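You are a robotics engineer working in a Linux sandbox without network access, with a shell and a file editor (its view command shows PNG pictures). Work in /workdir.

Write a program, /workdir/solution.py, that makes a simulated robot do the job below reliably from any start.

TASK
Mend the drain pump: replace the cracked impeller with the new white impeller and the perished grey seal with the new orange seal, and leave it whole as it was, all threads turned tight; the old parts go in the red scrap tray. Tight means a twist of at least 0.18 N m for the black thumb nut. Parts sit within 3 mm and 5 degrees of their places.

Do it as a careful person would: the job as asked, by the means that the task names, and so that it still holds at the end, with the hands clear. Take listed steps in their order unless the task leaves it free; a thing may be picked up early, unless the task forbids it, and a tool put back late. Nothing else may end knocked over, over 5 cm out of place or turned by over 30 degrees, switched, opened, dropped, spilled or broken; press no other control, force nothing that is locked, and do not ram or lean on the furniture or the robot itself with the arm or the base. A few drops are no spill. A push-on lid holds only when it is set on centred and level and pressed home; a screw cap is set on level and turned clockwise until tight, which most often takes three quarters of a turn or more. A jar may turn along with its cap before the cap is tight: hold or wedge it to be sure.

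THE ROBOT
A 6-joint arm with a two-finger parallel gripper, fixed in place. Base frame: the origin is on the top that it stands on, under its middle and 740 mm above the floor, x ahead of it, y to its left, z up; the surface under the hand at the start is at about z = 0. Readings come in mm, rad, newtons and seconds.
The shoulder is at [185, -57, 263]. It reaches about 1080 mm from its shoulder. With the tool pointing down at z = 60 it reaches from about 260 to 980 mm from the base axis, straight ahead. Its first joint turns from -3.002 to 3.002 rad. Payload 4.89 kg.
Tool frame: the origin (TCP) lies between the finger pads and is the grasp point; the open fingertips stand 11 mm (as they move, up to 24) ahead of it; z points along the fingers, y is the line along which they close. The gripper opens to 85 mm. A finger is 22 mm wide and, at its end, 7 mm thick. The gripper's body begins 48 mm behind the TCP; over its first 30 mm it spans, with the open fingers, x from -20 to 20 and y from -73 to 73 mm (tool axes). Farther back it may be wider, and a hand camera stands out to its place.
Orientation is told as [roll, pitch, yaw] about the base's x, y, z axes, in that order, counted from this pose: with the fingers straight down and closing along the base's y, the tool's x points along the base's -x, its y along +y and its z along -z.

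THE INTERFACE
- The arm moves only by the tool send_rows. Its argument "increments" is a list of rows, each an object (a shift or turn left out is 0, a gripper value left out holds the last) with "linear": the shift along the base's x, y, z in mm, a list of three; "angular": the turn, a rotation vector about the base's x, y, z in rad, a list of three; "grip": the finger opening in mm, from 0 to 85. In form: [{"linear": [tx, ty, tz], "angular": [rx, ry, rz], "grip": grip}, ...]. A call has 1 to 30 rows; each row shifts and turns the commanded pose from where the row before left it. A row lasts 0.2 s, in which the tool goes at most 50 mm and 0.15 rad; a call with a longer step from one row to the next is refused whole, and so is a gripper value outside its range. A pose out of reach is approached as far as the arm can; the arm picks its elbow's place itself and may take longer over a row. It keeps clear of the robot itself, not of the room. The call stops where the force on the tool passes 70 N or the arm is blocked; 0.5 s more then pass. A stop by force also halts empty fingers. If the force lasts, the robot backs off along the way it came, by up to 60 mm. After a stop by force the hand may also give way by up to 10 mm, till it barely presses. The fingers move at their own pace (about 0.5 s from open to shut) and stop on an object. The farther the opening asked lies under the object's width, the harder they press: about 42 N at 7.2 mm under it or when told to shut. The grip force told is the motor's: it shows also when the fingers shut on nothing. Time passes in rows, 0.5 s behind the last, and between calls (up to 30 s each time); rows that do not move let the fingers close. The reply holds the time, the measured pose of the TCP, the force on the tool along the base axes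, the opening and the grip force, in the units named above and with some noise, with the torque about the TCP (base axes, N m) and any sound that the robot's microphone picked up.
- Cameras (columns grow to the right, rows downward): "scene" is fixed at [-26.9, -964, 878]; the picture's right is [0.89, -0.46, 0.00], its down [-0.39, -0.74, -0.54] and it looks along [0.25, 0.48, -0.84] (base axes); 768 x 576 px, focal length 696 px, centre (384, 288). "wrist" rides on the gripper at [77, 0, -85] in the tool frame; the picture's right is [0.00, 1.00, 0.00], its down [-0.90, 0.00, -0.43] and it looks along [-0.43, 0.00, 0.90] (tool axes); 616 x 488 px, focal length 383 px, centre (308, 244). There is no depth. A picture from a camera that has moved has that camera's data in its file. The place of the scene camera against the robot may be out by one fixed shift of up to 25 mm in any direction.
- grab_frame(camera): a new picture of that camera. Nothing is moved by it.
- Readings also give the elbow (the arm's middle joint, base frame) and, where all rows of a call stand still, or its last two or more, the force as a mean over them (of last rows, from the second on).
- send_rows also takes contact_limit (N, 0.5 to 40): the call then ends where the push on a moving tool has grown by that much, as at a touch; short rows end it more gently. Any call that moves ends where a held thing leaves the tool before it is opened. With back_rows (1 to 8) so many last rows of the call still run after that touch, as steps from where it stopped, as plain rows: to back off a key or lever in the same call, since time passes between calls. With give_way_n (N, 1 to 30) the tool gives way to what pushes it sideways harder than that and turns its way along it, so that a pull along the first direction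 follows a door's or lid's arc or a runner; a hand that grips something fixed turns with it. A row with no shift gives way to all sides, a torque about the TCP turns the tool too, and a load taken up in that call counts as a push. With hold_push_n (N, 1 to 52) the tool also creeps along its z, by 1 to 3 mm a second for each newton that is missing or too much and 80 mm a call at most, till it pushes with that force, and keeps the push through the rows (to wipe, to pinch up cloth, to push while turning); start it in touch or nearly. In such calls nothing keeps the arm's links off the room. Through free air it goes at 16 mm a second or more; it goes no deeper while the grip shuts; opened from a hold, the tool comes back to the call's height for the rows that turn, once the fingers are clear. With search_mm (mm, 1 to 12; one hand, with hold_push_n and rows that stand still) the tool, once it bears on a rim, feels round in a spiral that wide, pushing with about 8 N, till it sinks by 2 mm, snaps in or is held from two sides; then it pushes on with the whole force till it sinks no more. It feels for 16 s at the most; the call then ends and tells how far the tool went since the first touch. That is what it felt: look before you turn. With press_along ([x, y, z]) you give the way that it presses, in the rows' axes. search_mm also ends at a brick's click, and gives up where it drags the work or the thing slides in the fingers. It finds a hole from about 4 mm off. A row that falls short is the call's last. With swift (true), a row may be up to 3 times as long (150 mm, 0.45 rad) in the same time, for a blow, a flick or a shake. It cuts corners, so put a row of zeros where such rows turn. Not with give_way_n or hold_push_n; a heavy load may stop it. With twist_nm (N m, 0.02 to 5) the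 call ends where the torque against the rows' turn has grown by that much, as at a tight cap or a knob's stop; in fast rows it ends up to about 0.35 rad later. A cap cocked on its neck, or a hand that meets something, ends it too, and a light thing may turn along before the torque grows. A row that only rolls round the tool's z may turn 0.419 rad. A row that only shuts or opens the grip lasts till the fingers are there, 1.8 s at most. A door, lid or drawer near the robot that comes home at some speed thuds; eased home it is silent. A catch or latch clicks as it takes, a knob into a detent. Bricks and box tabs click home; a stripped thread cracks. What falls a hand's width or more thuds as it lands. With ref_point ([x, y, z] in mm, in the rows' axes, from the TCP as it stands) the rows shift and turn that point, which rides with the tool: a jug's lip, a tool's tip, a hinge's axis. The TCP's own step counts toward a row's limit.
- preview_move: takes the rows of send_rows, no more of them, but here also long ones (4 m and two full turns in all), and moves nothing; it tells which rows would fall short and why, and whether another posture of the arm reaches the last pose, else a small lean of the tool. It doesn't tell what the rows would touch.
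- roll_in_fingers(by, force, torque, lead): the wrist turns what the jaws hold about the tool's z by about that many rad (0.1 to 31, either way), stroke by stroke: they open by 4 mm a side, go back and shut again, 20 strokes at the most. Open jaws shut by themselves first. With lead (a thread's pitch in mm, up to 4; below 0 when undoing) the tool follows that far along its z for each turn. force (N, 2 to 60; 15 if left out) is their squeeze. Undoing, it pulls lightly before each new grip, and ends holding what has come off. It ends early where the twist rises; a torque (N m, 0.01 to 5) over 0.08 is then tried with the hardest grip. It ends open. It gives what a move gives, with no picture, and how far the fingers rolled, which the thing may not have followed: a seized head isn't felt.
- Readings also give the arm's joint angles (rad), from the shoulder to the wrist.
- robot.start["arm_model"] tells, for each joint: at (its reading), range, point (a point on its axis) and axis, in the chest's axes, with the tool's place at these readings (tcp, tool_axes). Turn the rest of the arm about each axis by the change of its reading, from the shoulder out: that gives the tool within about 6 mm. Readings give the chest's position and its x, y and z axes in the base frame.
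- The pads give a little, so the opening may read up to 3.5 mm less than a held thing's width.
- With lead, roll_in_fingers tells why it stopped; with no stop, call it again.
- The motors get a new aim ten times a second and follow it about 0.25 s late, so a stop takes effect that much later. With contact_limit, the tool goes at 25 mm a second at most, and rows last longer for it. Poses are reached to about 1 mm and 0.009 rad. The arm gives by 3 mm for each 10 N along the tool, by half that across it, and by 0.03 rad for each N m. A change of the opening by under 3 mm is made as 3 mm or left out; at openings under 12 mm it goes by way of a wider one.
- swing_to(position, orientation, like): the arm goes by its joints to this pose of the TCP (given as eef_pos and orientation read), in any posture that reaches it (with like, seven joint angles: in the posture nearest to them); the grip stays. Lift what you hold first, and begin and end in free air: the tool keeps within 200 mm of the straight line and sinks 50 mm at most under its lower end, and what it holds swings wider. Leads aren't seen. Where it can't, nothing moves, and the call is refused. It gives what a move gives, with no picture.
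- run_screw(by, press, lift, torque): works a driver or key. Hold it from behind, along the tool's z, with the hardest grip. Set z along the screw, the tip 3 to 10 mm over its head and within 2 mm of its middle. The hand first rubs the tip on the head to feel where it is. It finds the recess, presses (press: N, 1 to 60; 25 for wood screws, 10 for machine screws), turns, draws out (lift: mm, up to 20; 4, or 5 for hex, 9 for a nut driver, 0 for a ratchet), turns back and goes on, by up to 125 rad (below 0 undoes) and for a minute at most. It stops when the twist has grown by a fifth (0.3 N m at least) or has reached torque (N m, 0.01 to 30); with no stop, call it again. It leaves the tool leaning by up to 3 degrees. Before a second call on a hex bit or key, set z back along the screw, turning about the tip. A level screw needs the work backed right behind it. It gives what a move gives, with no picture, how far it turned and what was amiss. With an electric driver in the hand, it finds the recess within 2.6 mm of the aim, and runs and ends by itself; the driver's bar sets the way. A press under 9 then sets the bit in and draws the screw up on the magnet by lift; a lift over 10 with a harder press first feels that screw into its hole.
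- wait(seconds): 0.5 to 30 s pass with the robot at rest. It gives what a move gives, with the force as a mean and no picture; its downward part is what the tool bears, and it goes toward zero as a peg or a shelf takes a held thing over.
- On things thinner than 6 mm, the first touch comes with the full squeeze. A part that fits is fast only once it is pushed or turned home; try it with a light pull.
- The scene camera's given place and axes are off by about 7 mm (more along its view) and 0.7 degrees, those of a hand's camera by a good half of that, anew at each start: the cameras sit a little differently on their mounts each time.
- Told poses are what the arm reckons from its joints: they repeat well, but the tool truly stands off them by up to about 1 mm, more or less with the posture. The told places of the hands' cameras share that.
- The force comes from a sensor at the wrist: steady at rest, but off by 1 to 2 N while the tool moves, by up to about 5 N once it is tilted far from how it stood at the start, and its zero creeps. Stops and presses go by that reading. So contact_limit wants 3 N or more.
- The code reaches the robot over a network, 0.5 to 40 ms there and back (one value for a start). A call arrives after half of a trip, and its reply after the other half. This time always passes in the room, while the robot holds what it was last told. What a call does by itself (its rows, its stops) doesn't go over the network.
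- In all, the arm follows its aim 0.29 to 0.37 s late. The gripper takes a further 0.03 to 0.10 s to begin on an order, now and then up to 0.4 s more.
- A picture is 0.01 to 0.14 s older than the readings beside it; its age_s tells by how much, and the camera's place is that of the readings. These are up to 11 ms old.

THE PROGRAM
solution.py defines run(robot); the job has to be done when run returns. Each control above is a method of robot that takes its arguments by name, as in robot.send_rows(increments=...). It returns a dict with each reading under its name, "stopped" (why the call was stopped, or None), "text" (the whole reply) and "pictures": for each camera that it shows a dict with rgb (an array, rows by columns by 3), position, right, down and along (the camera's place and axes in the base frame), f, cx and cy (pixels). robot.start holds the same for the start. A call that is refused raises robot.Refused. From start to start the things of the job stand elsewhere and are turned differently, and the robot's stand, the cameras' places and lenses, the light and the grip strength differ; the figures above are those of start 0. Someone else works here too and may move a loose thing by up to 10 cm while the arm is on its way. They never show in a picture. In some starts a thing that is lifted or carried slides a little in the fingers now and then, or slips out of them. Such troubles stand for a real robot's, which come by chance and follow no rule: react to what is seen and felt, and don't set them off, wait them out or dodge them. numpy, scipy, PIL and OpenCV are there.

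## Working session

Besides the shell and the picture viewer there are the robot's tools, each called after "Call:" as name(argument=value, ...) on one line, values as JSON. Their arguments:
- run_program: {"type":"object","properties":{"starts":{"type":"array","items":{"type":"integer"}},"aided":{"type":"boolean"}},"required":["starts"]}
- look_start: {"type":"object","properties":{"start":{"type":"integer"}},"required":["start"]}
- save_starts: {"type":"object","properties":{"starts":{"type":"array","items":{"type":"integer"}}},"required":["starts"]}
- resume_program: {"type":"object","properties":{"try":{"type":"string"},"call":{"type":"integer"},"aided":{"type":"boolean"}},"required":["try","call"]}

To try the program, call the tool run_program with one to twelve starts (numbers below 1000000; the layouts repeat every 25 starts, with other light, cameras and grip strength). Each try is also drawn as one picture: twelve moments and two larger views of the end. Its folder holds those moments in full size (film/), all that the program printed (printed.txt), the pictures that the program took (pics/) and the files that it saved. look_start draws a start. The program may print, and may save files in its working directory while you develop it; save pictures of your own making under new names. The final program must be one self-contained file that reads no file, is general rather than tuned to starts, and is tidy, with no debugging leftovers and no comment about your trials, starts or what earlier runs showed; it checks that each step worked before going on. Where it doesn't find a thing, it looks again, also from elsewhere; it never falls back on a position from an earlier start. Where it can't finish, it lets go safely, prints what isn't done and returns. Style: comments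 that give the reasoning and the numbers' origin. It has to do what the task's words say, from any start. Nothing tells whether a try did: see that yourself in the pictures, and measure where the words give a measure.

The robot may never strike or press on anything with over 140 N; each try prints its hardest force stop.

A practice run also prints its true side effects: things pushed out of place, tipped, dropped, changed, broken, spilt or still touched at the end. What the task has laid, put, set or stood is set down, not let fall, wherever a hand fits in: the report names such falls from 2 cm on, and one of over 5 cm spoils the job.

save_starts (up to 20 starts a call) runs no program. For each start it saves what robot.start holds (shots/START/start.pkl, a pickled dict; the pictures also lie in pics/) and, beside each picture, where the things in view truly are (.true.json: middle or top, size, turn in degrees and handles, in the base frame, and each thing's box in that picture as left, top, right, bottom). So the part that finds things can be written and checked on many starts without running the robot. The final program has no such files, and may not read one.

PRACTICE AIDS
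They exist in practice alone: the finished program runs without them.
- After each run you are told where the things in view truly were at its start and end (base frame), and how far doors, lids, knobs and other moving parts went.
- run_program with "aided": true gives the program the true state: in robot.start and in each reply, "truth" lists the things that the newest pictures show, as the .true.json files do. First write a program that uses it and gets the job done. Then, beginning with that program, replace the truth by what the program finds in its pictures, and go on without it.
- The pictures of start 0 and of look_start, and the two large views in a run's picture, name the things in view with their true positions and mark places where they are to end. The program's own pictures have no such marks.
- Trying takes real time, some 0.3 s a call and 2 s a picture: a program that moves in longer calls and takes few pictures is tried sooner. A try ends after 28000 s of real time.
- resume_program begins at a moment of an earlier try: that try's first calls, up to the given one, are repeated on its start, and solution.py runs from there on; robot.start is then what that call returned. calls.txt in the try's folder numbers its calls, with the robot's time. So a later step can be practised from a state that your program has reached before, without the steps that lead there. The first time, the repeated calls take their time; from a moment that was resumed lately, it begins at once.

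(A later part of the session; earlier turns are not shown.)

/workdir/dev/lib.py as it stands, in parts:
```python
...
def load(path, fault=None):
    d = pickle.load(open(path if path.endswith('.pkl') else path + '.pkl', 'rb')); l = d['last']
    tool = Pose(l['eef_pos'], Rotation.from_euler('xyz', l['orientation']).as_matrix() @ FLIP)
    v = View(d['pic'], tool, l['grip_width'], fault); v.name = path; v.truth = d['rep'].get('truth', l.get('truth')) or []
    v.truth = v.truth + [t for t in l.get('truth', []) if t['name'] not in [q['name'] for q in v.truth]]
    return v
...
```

Call:
run_program(starts=[111,112,113,114,115,116,117,118,119,120,121,122])

```text
start 111: the program ran to its end; ended at 901 s after 621 calls; force stops 0; side effects: none; picture: runs/059_start111/film.png
truly, at the start (base frame, mm): pump motor middle [266.0, -472.0, 70.0], turned -59.0 degrees; new orange seal middle [249.0, -310.0, 15.0], turned -120.0 degrees; grey pump chamber middle [254.0, -478.0, 110.0], turned -59.0 degrees; new white impeller middle [123.0, -332.0, 21.0], turned -37.0 degrees; black thumb nut middle [238.0, -425.0, 126.0], turned -59.0 degrees; black thumb nut middle [294.0, -518.0, 126.0], turned -59.0 degrees; cracked impeller middle [266.0, -472.0, 100.0], turned -59.0 degrees; tray top [167.0, -683.0, 13.0], turned -93.0 degrees; pump repair board middle [228.0, -476.0, 5.0], turned -93.0 degrees; drain pump leaflet middle [512.0, -494.0, 133.0], turned -95.0 degrees; red scrap tray middle [167.0, -683.0, 23.0], turned -93.0 degrees
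truly, at the end (base frame, mm): pump motor middle [267.0, -470.0, 70.0], turned -59.0 degrees; grey pump chamber middle [256.0, -477.0, 110.0], turned -59.0 degrees; new white impeller middle [267.0, -470.0, 100.0], turned -58.0 degrees; black thumb nut middle [239.0, -424.0, 126.0], turned -75.0 degrees; black thumb nut middle [294.0, -516.0, 126.0], turned 111.0 degrees; cracked impeller middle [165.0, -721.0, 25.0], turned -90.0 degrees; perished grey seal middle [169.0, -655.0, 19.0], turned -61.0 degrees; tray top [167.0, -683.0, 13.0], turned -93.0 degrees; pump repair board middle [228.0, -476.0, 5.0], turned -93.0 degrees; drain pump leaflet middle [512.0, -494.0, 133.0], turned -95.0 degrees; red scrap tray middle [167.0, -683.0, 23.0], turned -93.0 degrees
The pump is mended.

start 112: the program ran to its end; ended at 894 s after 582 calls; force stops 0; side effects: none; picture: runs/059_start112/film.png
truly, at the start (base frame, mm): pump motor middle [260.0, -481.0, 70.0], turned 105.0 degrees; new orange seal middle [129.0, -652.0, 15.0], turned -85.0 degrees; grey pump chamber middle [273.0, -477.0, 110.0], turned 105.0 degrees; new white impeller middle [380.0, -464.0, 21.0], turned 71.0 degrees; black thumb nut middle [273.0, -533.0, 126.0], turned 105.0 degrees; black thumb nut middle [246.0, -429.0, 126.0], turned 105.0 degrees; cracked impeller middle [260.0, -481.0, 100.0], turned 105.0 degrees; tray top [302.0, -238.0, 13.0], turned 89.0 degrees; drain pump leaflet middle [-24.0, -467.0, 133.0], turned 89.0 degrees
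truly, at the end (base frame, mm): pump motor middle [259.0, -481.0, 70.0], turned 104.0 degrees; grey pump chamber middle [272.0, -477.0, 110.0], turned 105.0 degrees; new white impeller middle [259.0, -481.0, 100.0], turned 15.0 degrees; black thumb nut middle [273.0, -533.0, 126.0], turned -155.0 degrees; black thumb nut middle [246.0, -428.0, 126.0], turned 69.0 degrees; cracked impeller middle [302.0, -277.0, 25.0], turned 90.0 degrees; perished grey seal middle [303.0, -212.0, 19.0], turned 120.0 degrees; tray top [302.0, -239.0, 13.0], turned 89.0 degrees; pump repair board middle [250.0, -448.0, 5.0], turned 89.0 degrees; drain pump leaflet middle [-24.0, -467.0, 133.0], turned 89.0 degrees; red scrap tray middle [302.0, -239.0, 23.0], turned 89.0 degrees
The pump is mended.

start 113: the program ran to its end; ended at 918 s after 581 calls; force stops 0; side effects: none; picture: runs/059_start113/film.png
truly, at the start (base frame, mm): pump motor middle [279.0, -423.0, 70.0], turned -113.0 degrees; new orange seal middle [371.0, -241.0, 15.0], turned 9.0 degrees; grey pump chamber middle [266.0, -418.0, 110.0], turned -113.0 degrees; new white impeller middle [133.0, -392.0, 21.0], turned -17.0 degrees; black thumb nut middle [300.0, -374.0, 126.0], turned -113.0 degrees; black thumb nut middle [257.0, -473.0, 126.0], turned -113.0 degrees; perished grey seal middle [279.0, -423.0, 81.0], turned -113.0 degrees; tray top [226.0, -691.0, 13.0], turned -88.0 degrees; red scrap tray middle [226.0, -691.0, 23.0], turned -88.0 degrees; pump repair board middle [270.0, -479.0, 5.0], turned -88.0 degrees
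truly, at the end (base frame, mm): pump motor middle [278.0, -423.0, 70.0], turned -113.0 degrees; grey pump chamber middle [266.0, -417.0, 110.0], turned -113.0 degrees; new white impeller middle [278.0, -423.0, 100.0], turned -23.0 degrees; black thumb nut middle [299.0, -373.0, 126.0], turned 2.0 degrees; black thumb nut middle [257.0, -472.0, 126.0], turned 124.0 degrees; cracked impeller middle [227.0, -729.0, 25.0], turned -89.0 degrees; perished grey seal middle [225.0, -663.0, 19.0], turned -127.0 degrees; tray top [226.0, -691.0, 13.0], turned -88.0 degrees; pump repair board middle [270.0, -479.0, 5.0], turned -88.0 degrees; drain pump leaflet middle [547.0, -376.0, 133.0], turned -86.0 degrees; red scrap tray middle [226.0, -691.0, 23.0], turned -88.0 degrees
Mishap: the picture doesn't show the second thumb nut.
The pump is mended.

start 114: the program ran to its end; ended at 1010 s after 675 calls; force stops 0; side effects: none; picture: runs/059_start114/film.png
truly, at the start (base frame, mm): pump motor middle [536.0, -176.0, 70.0], turned -58.0 degrees; new orange seal middle [490.0, -13.0, 15.0], turned -125.0 degrees; grey pump chamber middle [525.0, -183.0, 110.0], turned -58.0 degrees; new white impeller middle [281.0, -46.0, 21.0], turned -113.0 degrees; black thumb nut middle [508.0, -131.0, 126.0], turned -58.0 degrees; black thumb nut middle [565.0, -222.0, 126.0], turned -58.0 degrees; tray top [431.0, -337.0, 13.0], turned 171.0 degrees; red scrap tray middle [431.0, -337.0, 23.0], turned 171.0 degrees; pump repair board middle [508.0, -218.0, 5.0], turned -48.0 degrees
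truly, at the end (base frame, mm): pump motor middle [536.0, -176.0, 70.0], turned -58.0 degrees; grey pump chamber middle [524.0, -183.0, 110.0], turned -58.0 degrees; new white impeller middle [536.0, -176.0, 100.0], turned 123.0 degrees; black thumb nut middle [507.0, -130.0, 126.0], turned 15.0 degrees; black thumb nut middle [565.0, -222.0, 126.0], turned 21.0 degrees; cracked impeller middle [468.0, -342.0, 25.0], turned -30.0 degrees; perished grey seal middle [403.0, -333.0, 19.0], turned -91.0 degrees; tray top [431.0, -337.0, 13.0], turned 171.0 degrees; pump repair board middle [508.0, -218.0, 5.0], turned -48.0 degrees; drain pump leaflet middle [702.0, -7.0, 133.0], turned -50.0 degrees; red scrap tray middle [431.0, -337.0, 23.0], turned 171.0 degrees
Mishap: the picture doesn't show the chamber.
The pump is mended.

start 115: the program ran to its end; ended at 901 s after 584 calls; force stops 0; side effects: none; picture: runs/059_start115/film.png
truly, at the start (base frame, mm): pump motor middle [168.0, -510.0, 70.0], turned -84.0 degrees; new orange seal middle [320.0, -468.0, 15.0], turned 127.0 degrees; grey pump chamber middle [154.0, -512.0, 110.0], turned -84.0 degrees; new white impeller middle [174.0, -244.0, 21.0], turned 98.0 degrees; black thumb nut middle [162.0, -457.0, 126.0], turned -84.0 degrees; black thumb nut middle [174.0, -564.0, 126.0], turned -84.0 degrees; tray top [175.0, -702.0, 13.0], turned -91.0 degrees; drain pump leaflet middle [516.0, -439.0, 133.0], turned -93.0 degrees
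truly, at the end (base frame, mm): pump motor middle [168.0, -511.0, 70.0], turned -84.0 degrees; grey pump chamber middle [155.0, -513.0, 110.0], turned -84.0 degrees; new white impeller middle [168.0, -511.0, 100.0], turned 96.0 degrees; black thumb nut middle [162.0, -457.0, 126.0], turned 13.0 degrees; black thumb nut middle [174.0, -565.0, 126.0], turned 55.0 degrees; cracked impeller middle [175.0, -740.0, 25.0], turned -89.0 degrees; perished grey seal middle [176.0, -675.0, 19.0], turned -91.0 degrees; tray top [175.0, -702.0, 13.0], turned -91.0 degrees; pump repair board middle [230.0, -493.0, 5.0], turned -91.0 degrees; red scrap tray middle [175.0, -702.0, 23.0], turned -91.0 degrees; drain pump leaflet middle [516.0, -439.0, 133.0], turned -93.0 degrees
The pump is mended.

start 116: the program ran to its end; ended at 908 s after 583 calls; force stops 0; side effects: none; picture: runs/059_start116/film.png
truly, at the start (base frame, mm): pump motor middle [550.0, -291.0, 70.0], turned -45.0 degrees; new orange seal middle [423.0, -89.0, 15.0], turned -151.0 degrees; grey pump chamber middle [540.0, -300.0, 110.0], turned -45.0 degrees; new white impeller middle [450.0, -405.0, 21.0], turned 30.0 degrees; black thumb nut middle [511.0, -253.0, 126.0], turned -45.0 degrees; black thumb nut middle [588.0, -329.0, 126.0], turned -45.0 degrees; tray top [586.0, -503.0, 13.0], turned -46.0 degrees; drain pump leaflet middle [630.0, -69.0, 133.0], turned -47.0 degrees; pump repair board middle [477.0, -317.0, 5.0], turned -46.0 degrees
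truly, at the end (base frame, mm): pump motor middle [550.0, -291.0, 70.0], turned -45.0 degrees; grey pump chamber middle [541.0, -301.0, 110.0], turned -45.0 degrees; new white impeller middle [550.0, -291.0, 100.0], turned 47.0 degrees; black thumb nut middle [512.0, -253.0, 126.0], turned 52.0 degrees; black thumb nut middle [588.0, -329.0, 126.0], turned -78.0 degrees; cracked impeller middle [613.0, -532.0, 25.0], turned -72.0 degrees; perished grey seal middle [568.0, -484.0, 19.0], turned -60.0 degrees; tray top [586.0, -503.0, 13.0], turned -46.0 degrees; pump repair board middle [477.0, -317.0, 5.0], turned -46.0 degrees; drain pump leaflet middle [630.0, -69.0, 133.0], turned -47.0 degrees; red scrap tray middle [586.0, -503.0, 23.0], turned -46.0 degrees
The pump is mended.

start 117: the program ran to its end; ended at 952 s after 607 calls; force stops 0; side effects: none; picture: runs/059_start117/film.png
truly, at the start (base frame, mm): pump motor middle [346.0, -428.0, 70.0], turned -115.0 degrees; new orange seal middle [419.0, -228.0, 15.0], turned 43.0 degrees; grey pump chamber middle [334.0, -423.0, 110.0], turned -115.0 degrees; new white impeller middle [319.0, -199.0, 21.0], turned 173.0 degrees; black thumb nut middle [369.0, -379.0, 126.0], turned -115.0 degrees; black thumb nut middle [323.0, -477.0, 126.0], turned -115.0 degrees; tray top [297.0, -689.0, 13.0], turned -85.0 degrees
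truly, at the end (base frame, mm): pump motor middle [346.0, -428.0, 70.0], turned -115.0 degrees; grey pump chamber middle [335.0, -423.0, 110.0], turned -116.0 degrees; new white impeller middle [346.0, -428.0, 100.0], turned 155.0 degrees; black thumb nut middle [369.0, -379.0, 126.0], turned 74.0 degrees; black thumb nut middle [323.0, -477.0, 126.0], turned 143.0 degrees; cracked impeller middle [299.0, -728.0, 25.0], turned -89.0 degrees; perished grey seal middle [296.0, -662.0, 19.0], turned -129.0 degrees; tray top [297.0, -689.0, 13.0], turned -85.0 degrees; pump repair board middle [330.0, -476.0, 5.0], turned -85.0 degrees; drain pump leaflet middle [595.0, -424.0, 133.0], turned -85.0 degrees; red scrap tray middle [297.0, -689.0, 23.0], turned -85.0 degrees
Mishap: the fingers lost the chamber.
The pump is mended.

start 118: the program ran to its end; ended at 932 s after 619 calls; force stops 0; side effects: none; picture: runs/059_start118/film.png
truly, at the start (base frame, mm): pump motor middle [325.0, -405.0, 70.0], turned -106.0 degrees; new orange seal middle [410.0, -201.0, 15.0], turned 89.0 degrees; grey pump chamber middle [312.0, -401.0, 110.0], turned -106.0 degrees; new white impeller middle [296.0, -192.0, 21.0], turned 110.0 degrees; black thumb nut middle [341.0, -353.0, 126.0], turned -106.0 degrees; black thumb nut middle [310.0, -457.0, 126.0], turned -106.0 degrees; tray top [275.0, -672.0, 13.0], turned -86.0 degrees; pump repair board middle [310.0, -458.0, 5.0], turned -86.0 degrees
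truly, at the end (base frame, mm): pump motor middle [325.0, -405.0, 70.0], turned -107.0 degrees; grey pump chamber middle [311.0, -401.0, 110.0], turned -107.0 degrees; new white impeller middle [325.0, -405.0, 100.0], turned 75.0 degrees; black thumb nut middle [340.0, -353.0, 126.0], turned -99.0 degrees; black thumb nut middle [310.0, -457.0, 126.0], turned 3.0 degrees; cracked impeller middle [279.0, -709.0, 25.0], turned -89.0 degrees; perished grey seal middle [274.0, -644.0, 19.0], turned -125.0 degrees; tray top [275.0, -672.0, 13.0], turned -86.0 degrees; pump repair board middle [310.0, -459.0, 5.0], turned -86.0 degrees; drain pump leaflet middle [575.0, -409.0, 133.0], turned -86.0 degrees; red scrap tray middle [275.0, -672.0, 23.0], turned -86.0 degrees
Mishap: the fingers lost the chamber.
The pump is mended.

start 119: the program ran to its end; ended at 955 s after 598 calls; force stops 0; side effects: none; picture: runs/059_start119/film.png
truly, at the start (base frame, mm): pump motor middle [322.0, -537.0, 70.0], turned -64.0 degrees; new orange seal middle [403.0, -336.0, 15.0], turned -66.0 degrees; grey pump chamber middle [310.0, -543.0, 110.0], turned -64.0 degrees; new white impeller middle [211.0, -377.0, 21.0], turned 148.0 degrees; black thumb nut middle [298.0, -489.0, 126.0], turned -64.0 degrees; black thumb nut middle [346.0, -586.0, 126.0], turned -64.0 degrees; tray top [275.0, -747.0, 13.0], turned -86.0 degrees
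truly, at the end (base frame, mm): pump motor middle [322.0, -537.0, 70.0], turned -64.0 degrees; grey pump chamber middle [311.0, -543.0, 110.0], turned -64.0 degrees; new white impeller middle [322.0, -537.0, 100.0], turned -65.0 degrees; black thumb nut middle [299.0, -489.0, 126.0], turned 93.0 degrees; black thumb nut middle [346.0, -586.0, 126.0], turned 76.0 degrees; cracked impeller middle [278.0, -785.0, 25.0], turned -89.0 degrees; perished grey seal middle [274.0, -720.0, 19.0], turned -60.0 degrees; tray top [275.0, -747.0, 13.0], turned -86.0 degrees; pump repair board middle [311.0, -534.0, 5.0], turned -86.0 degrees; drain pump leaflet middle [577.0, -444.0, 133.0], turned -86.0 degrees; red scrap tray middle [275.0, -747.0, 23.0], turned -86.0 degrees
Mishap: the picture doesn't show the new impeller.
The pump is mended.

start 120: the program ran to its end; ended at 896 s after 584 calls; force stops 0; side effects: none; picture: runs/059_start120/film.png
truly, at the start (base frame, mm): pump motor middle [294.0, -434.0, 70.0], turned -72.0 degrees; new orange seal middle [306.0, -228.0, 15.0], turned 84.0 degrees; grey pump chamber middle [281.0, -438.0, 110.0], turned -72.0 degrees; new white impeller middle [145.0, -518.0, 21.0], turned 17.0 degrees; black thumb nut middle [277.0, -382.0, 126.0], turned -72.0 degrees; black thumb nut middle [310.0, -485.0, 126.0], turned -72.0 degrees; cracked impeller middle [294.0, -434.0, 100.0], turned -72.0 degrees; perished grey seal middle [294.0, -434.0, 81.0], turned -72.0 degrees; tray top [242.0, -628.0, 13.0], turned 9.0 degrees; pump repair board middle [283.0, -482.0, 5.0], turned -86.0 degrees; red scrap tray middle [242.0, -628.0, 23.0], turned 9.0 degrees; drain pump leaflet middle [547.0,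 -398.0, 133.0], turned -86.0 degrees
truly, at the end (base frame, mm): pump motor middle [294.0, -434.0, 70.0], turned -73.0 degrees; grey pump chamber middle [281.0, -438.0, 110.0], turned -73.0 degrees; new white impeller middle [294.0, -434.0, 100.0], turned 18.0 degrees; black thumb nut middle [277.0, -382.0, 126.0], turned 29.0 degrees; black thumb nut middle [310.0, -485.0, 126.0], turned -47.0 degrees; cracked impeller middle [204.0, -634.0, 25.0], turned -150.0 degrees; perished grey seal middle [269.0, -623.0, 19.0], turned -29.0 degrees; tray top [242.0, -628.0, 13.0], turned 9.0 degrees; pump repair board middle [282.0, -482.0, 5.0], turned -86.0 degrees; drain pump leaflet middle [547.0, -398.0, 133.0], turned -86.0 degrees; red scrap tray middle [242.0, -628.0, 23.0], turned 9.0 degrees
The pump is mended.

start 121: the program ran to its end; ended at 895 s after 570 calls; force stops 0; side effects: none; picture: runs/059_start121/film.png
truly, at the start (base frame, mm): pump motor middle [325.0, -413.0, 70.0], turned -94.0 degrees; new orange seal middle [338.0, -198.0, 15.0], turned 42.0 degrees; grey pump chamber middle [312.0, -412.0, 110.0], turned -94.0 degrees; new white impeller middle [155.0, -445.0, 21.0], turned 16.0 degrees; black thumb nut middle [329.0, -359.0, 126.0], turned -94.0 degrees; black thumb nut middle [322.0, -467.0, 126.0], turned -94.0 degrees; tray top [255.0, -664.0, 13.0], turned -86.0 degrees; drain pump leaflet middle [572.0, -425.0, 133.0], turned -84.0 degrees
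truly, at the end (base frame, mm): pump motor middle [325.0, -413.0, 70.0], turned -94.0 degrees; grey pump chamber middle [311.0, -412.0, 110.0], turned -94.0 degrees; new white impeller middle [325.0, -413.0, 100.0], turned -4.0 degrees; black thumb nut middle [329.0, -359.0, 126.0], turned -87.0 degrees; black thumb nut middle [321.0, -467.0, 126.0], turned 168.0 degrees; cracked impeller middle [257.0, -702.0, 25.0], turned -90.0 degrees; perished grey seal middle [253.0, -637.0, 19.0], turned -121.0 degrees; tray top [255.0, -664.0, 13.0], turned -86.0 degrees; pump repair board middle [292.0, -451.0, 5.0], turned -86.0 degrees; drain pump leaflet middle [572.0, -425.0, 133.0], turned -84.0 degrees; red scrap tray middle [255.0, -664.0, 23.0], turned -86.0 degrees
The pump is mended.

start 122: the program ran to its end; ended at 876 s after 587 calls; force stops 0; side effects: none; picture: runs/059_start122/film.png
truly, at the start (base frame, mm): pump motor middle [352.0, -441.0, 70.0], turned -137.0 degrees; new orange seal middle [342.0, -235.0, 15.0], turned 11.0 degrees; grey pump chamber middle [343.0, -431.0, 110.0], turned -137.0 degrees; new white impeller middle [202.0, -406.0, 21.0], turned 112.0 degrees; black thumb nut middle [391.0, -404.0, 126.0], turned -137.0 degrees; black thumb nut middle [313.0, -478.0, 126.0], turned -137.0 degrees; tray top [301.0, -668.0, 13.0], turned -85.0 degrees
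truly, at the end (base frame, mm): pump motor middle [352.0, -441.0, 70.0], turned -137.0 degrees; grey pump chamber middle [342.0, -431.0, 110.0], turned -137.0 degrees; new white impeller middle [352.0, -441.0, 100.0], turned 133.0 degrees; black thumb nut middle [391.0, -404.0, 126.0], turned 170.0 degrees; black thumb nut middle [312.0, -478.0, 126.0], turned 127.0 degrees; cracked impeller middle [304.0, -706.0, 25.0], turned -90.0 degrees; perished grey seal middle [298.0, -640.0, 19.0], turned -150.0 degrees; tray top [301.0, -668.0, 13.0], turned -85.0 degrees; pump repair board middle [331.0, -455.0, 5.0], turned -85.0 degrees; drain pump leaflet middle [609.0, -371.0, 133.0], turned -86.0 degrees; red scrap tray middle [301.0, -668.0, 23.0], turned -85.0 degrees
The pump is mended.
```

```bash
cd /workdir && cmp solution.py dev/final_059.py && cmp solution.py runs/059_start122/solution.py && echo same && python3 - <<'E'
import glob, json, numpy as np
from PIL import Image, ImageDraw
W,H=400,317
m=Image.new('RGB',(W*4,H*3))
for i,s in enumerate(range(111,123)):
    best=None
    for f in sorted(glob.glob(f'runs/059_start{s}/pics/*_wrist.png')):
        z=json.load(open(f[:-3]+'json'))['position'][2]
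        a=np.asarray(Image.open(f).convert('RGB')).astype(float)[150:380,200:420]
        w=a.sum(2)+1
        n=(((a[...,0]-a[...,1])/w>0.13)&((a[...,1]-a[...,2])/w>0.08)).sum()
        if n>800 and 245<z<262: best=f
    im=Image.open(best).convert('RGB').crop((108,90,508,407))
    ImageDraw.Draw(im).text((4,4),best[9:],fill='yellow')
    m.paste(im,(i%4*W,i//4*H))
m.save('pics/seals_059.png')
E
```

```text
same
```

View /workdir/pics/seals_059.png

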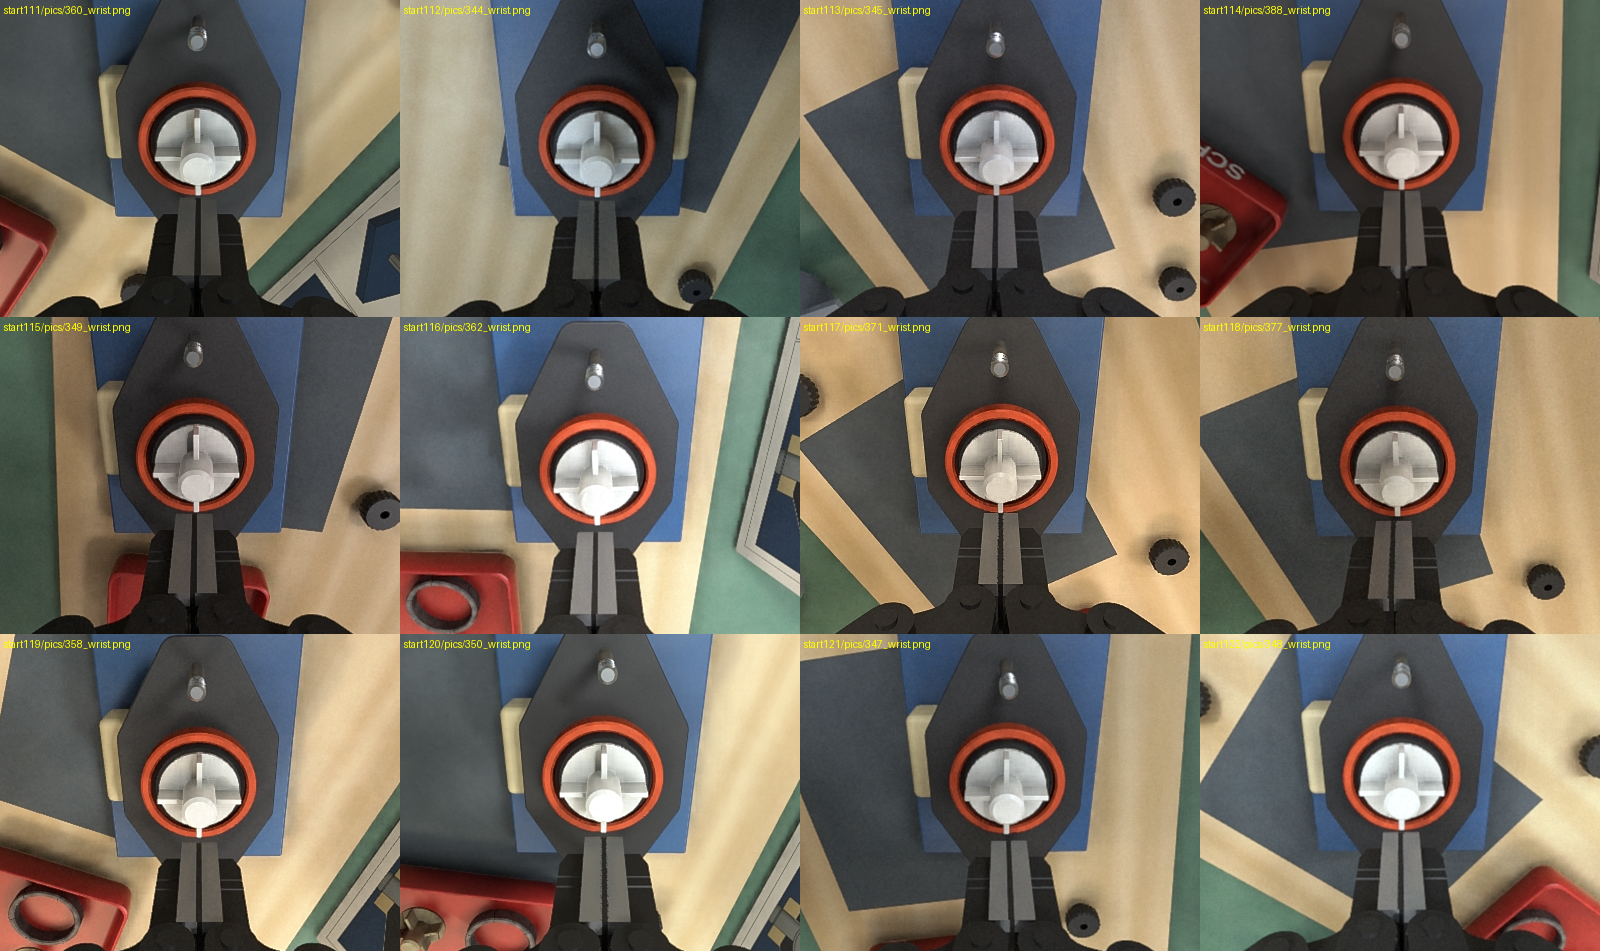

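View /workdir/runs/059_start117/film.png

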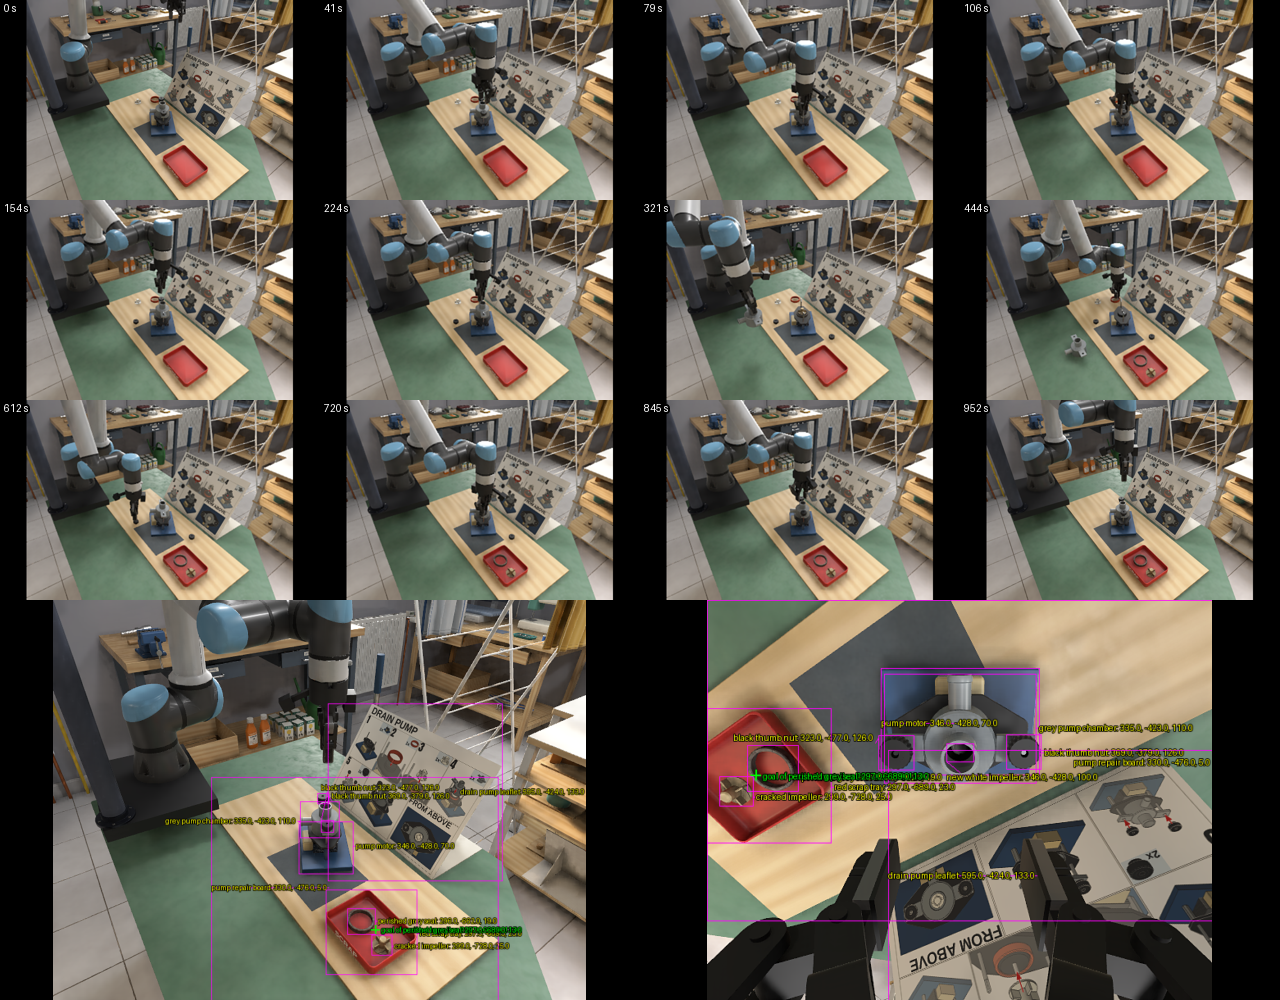

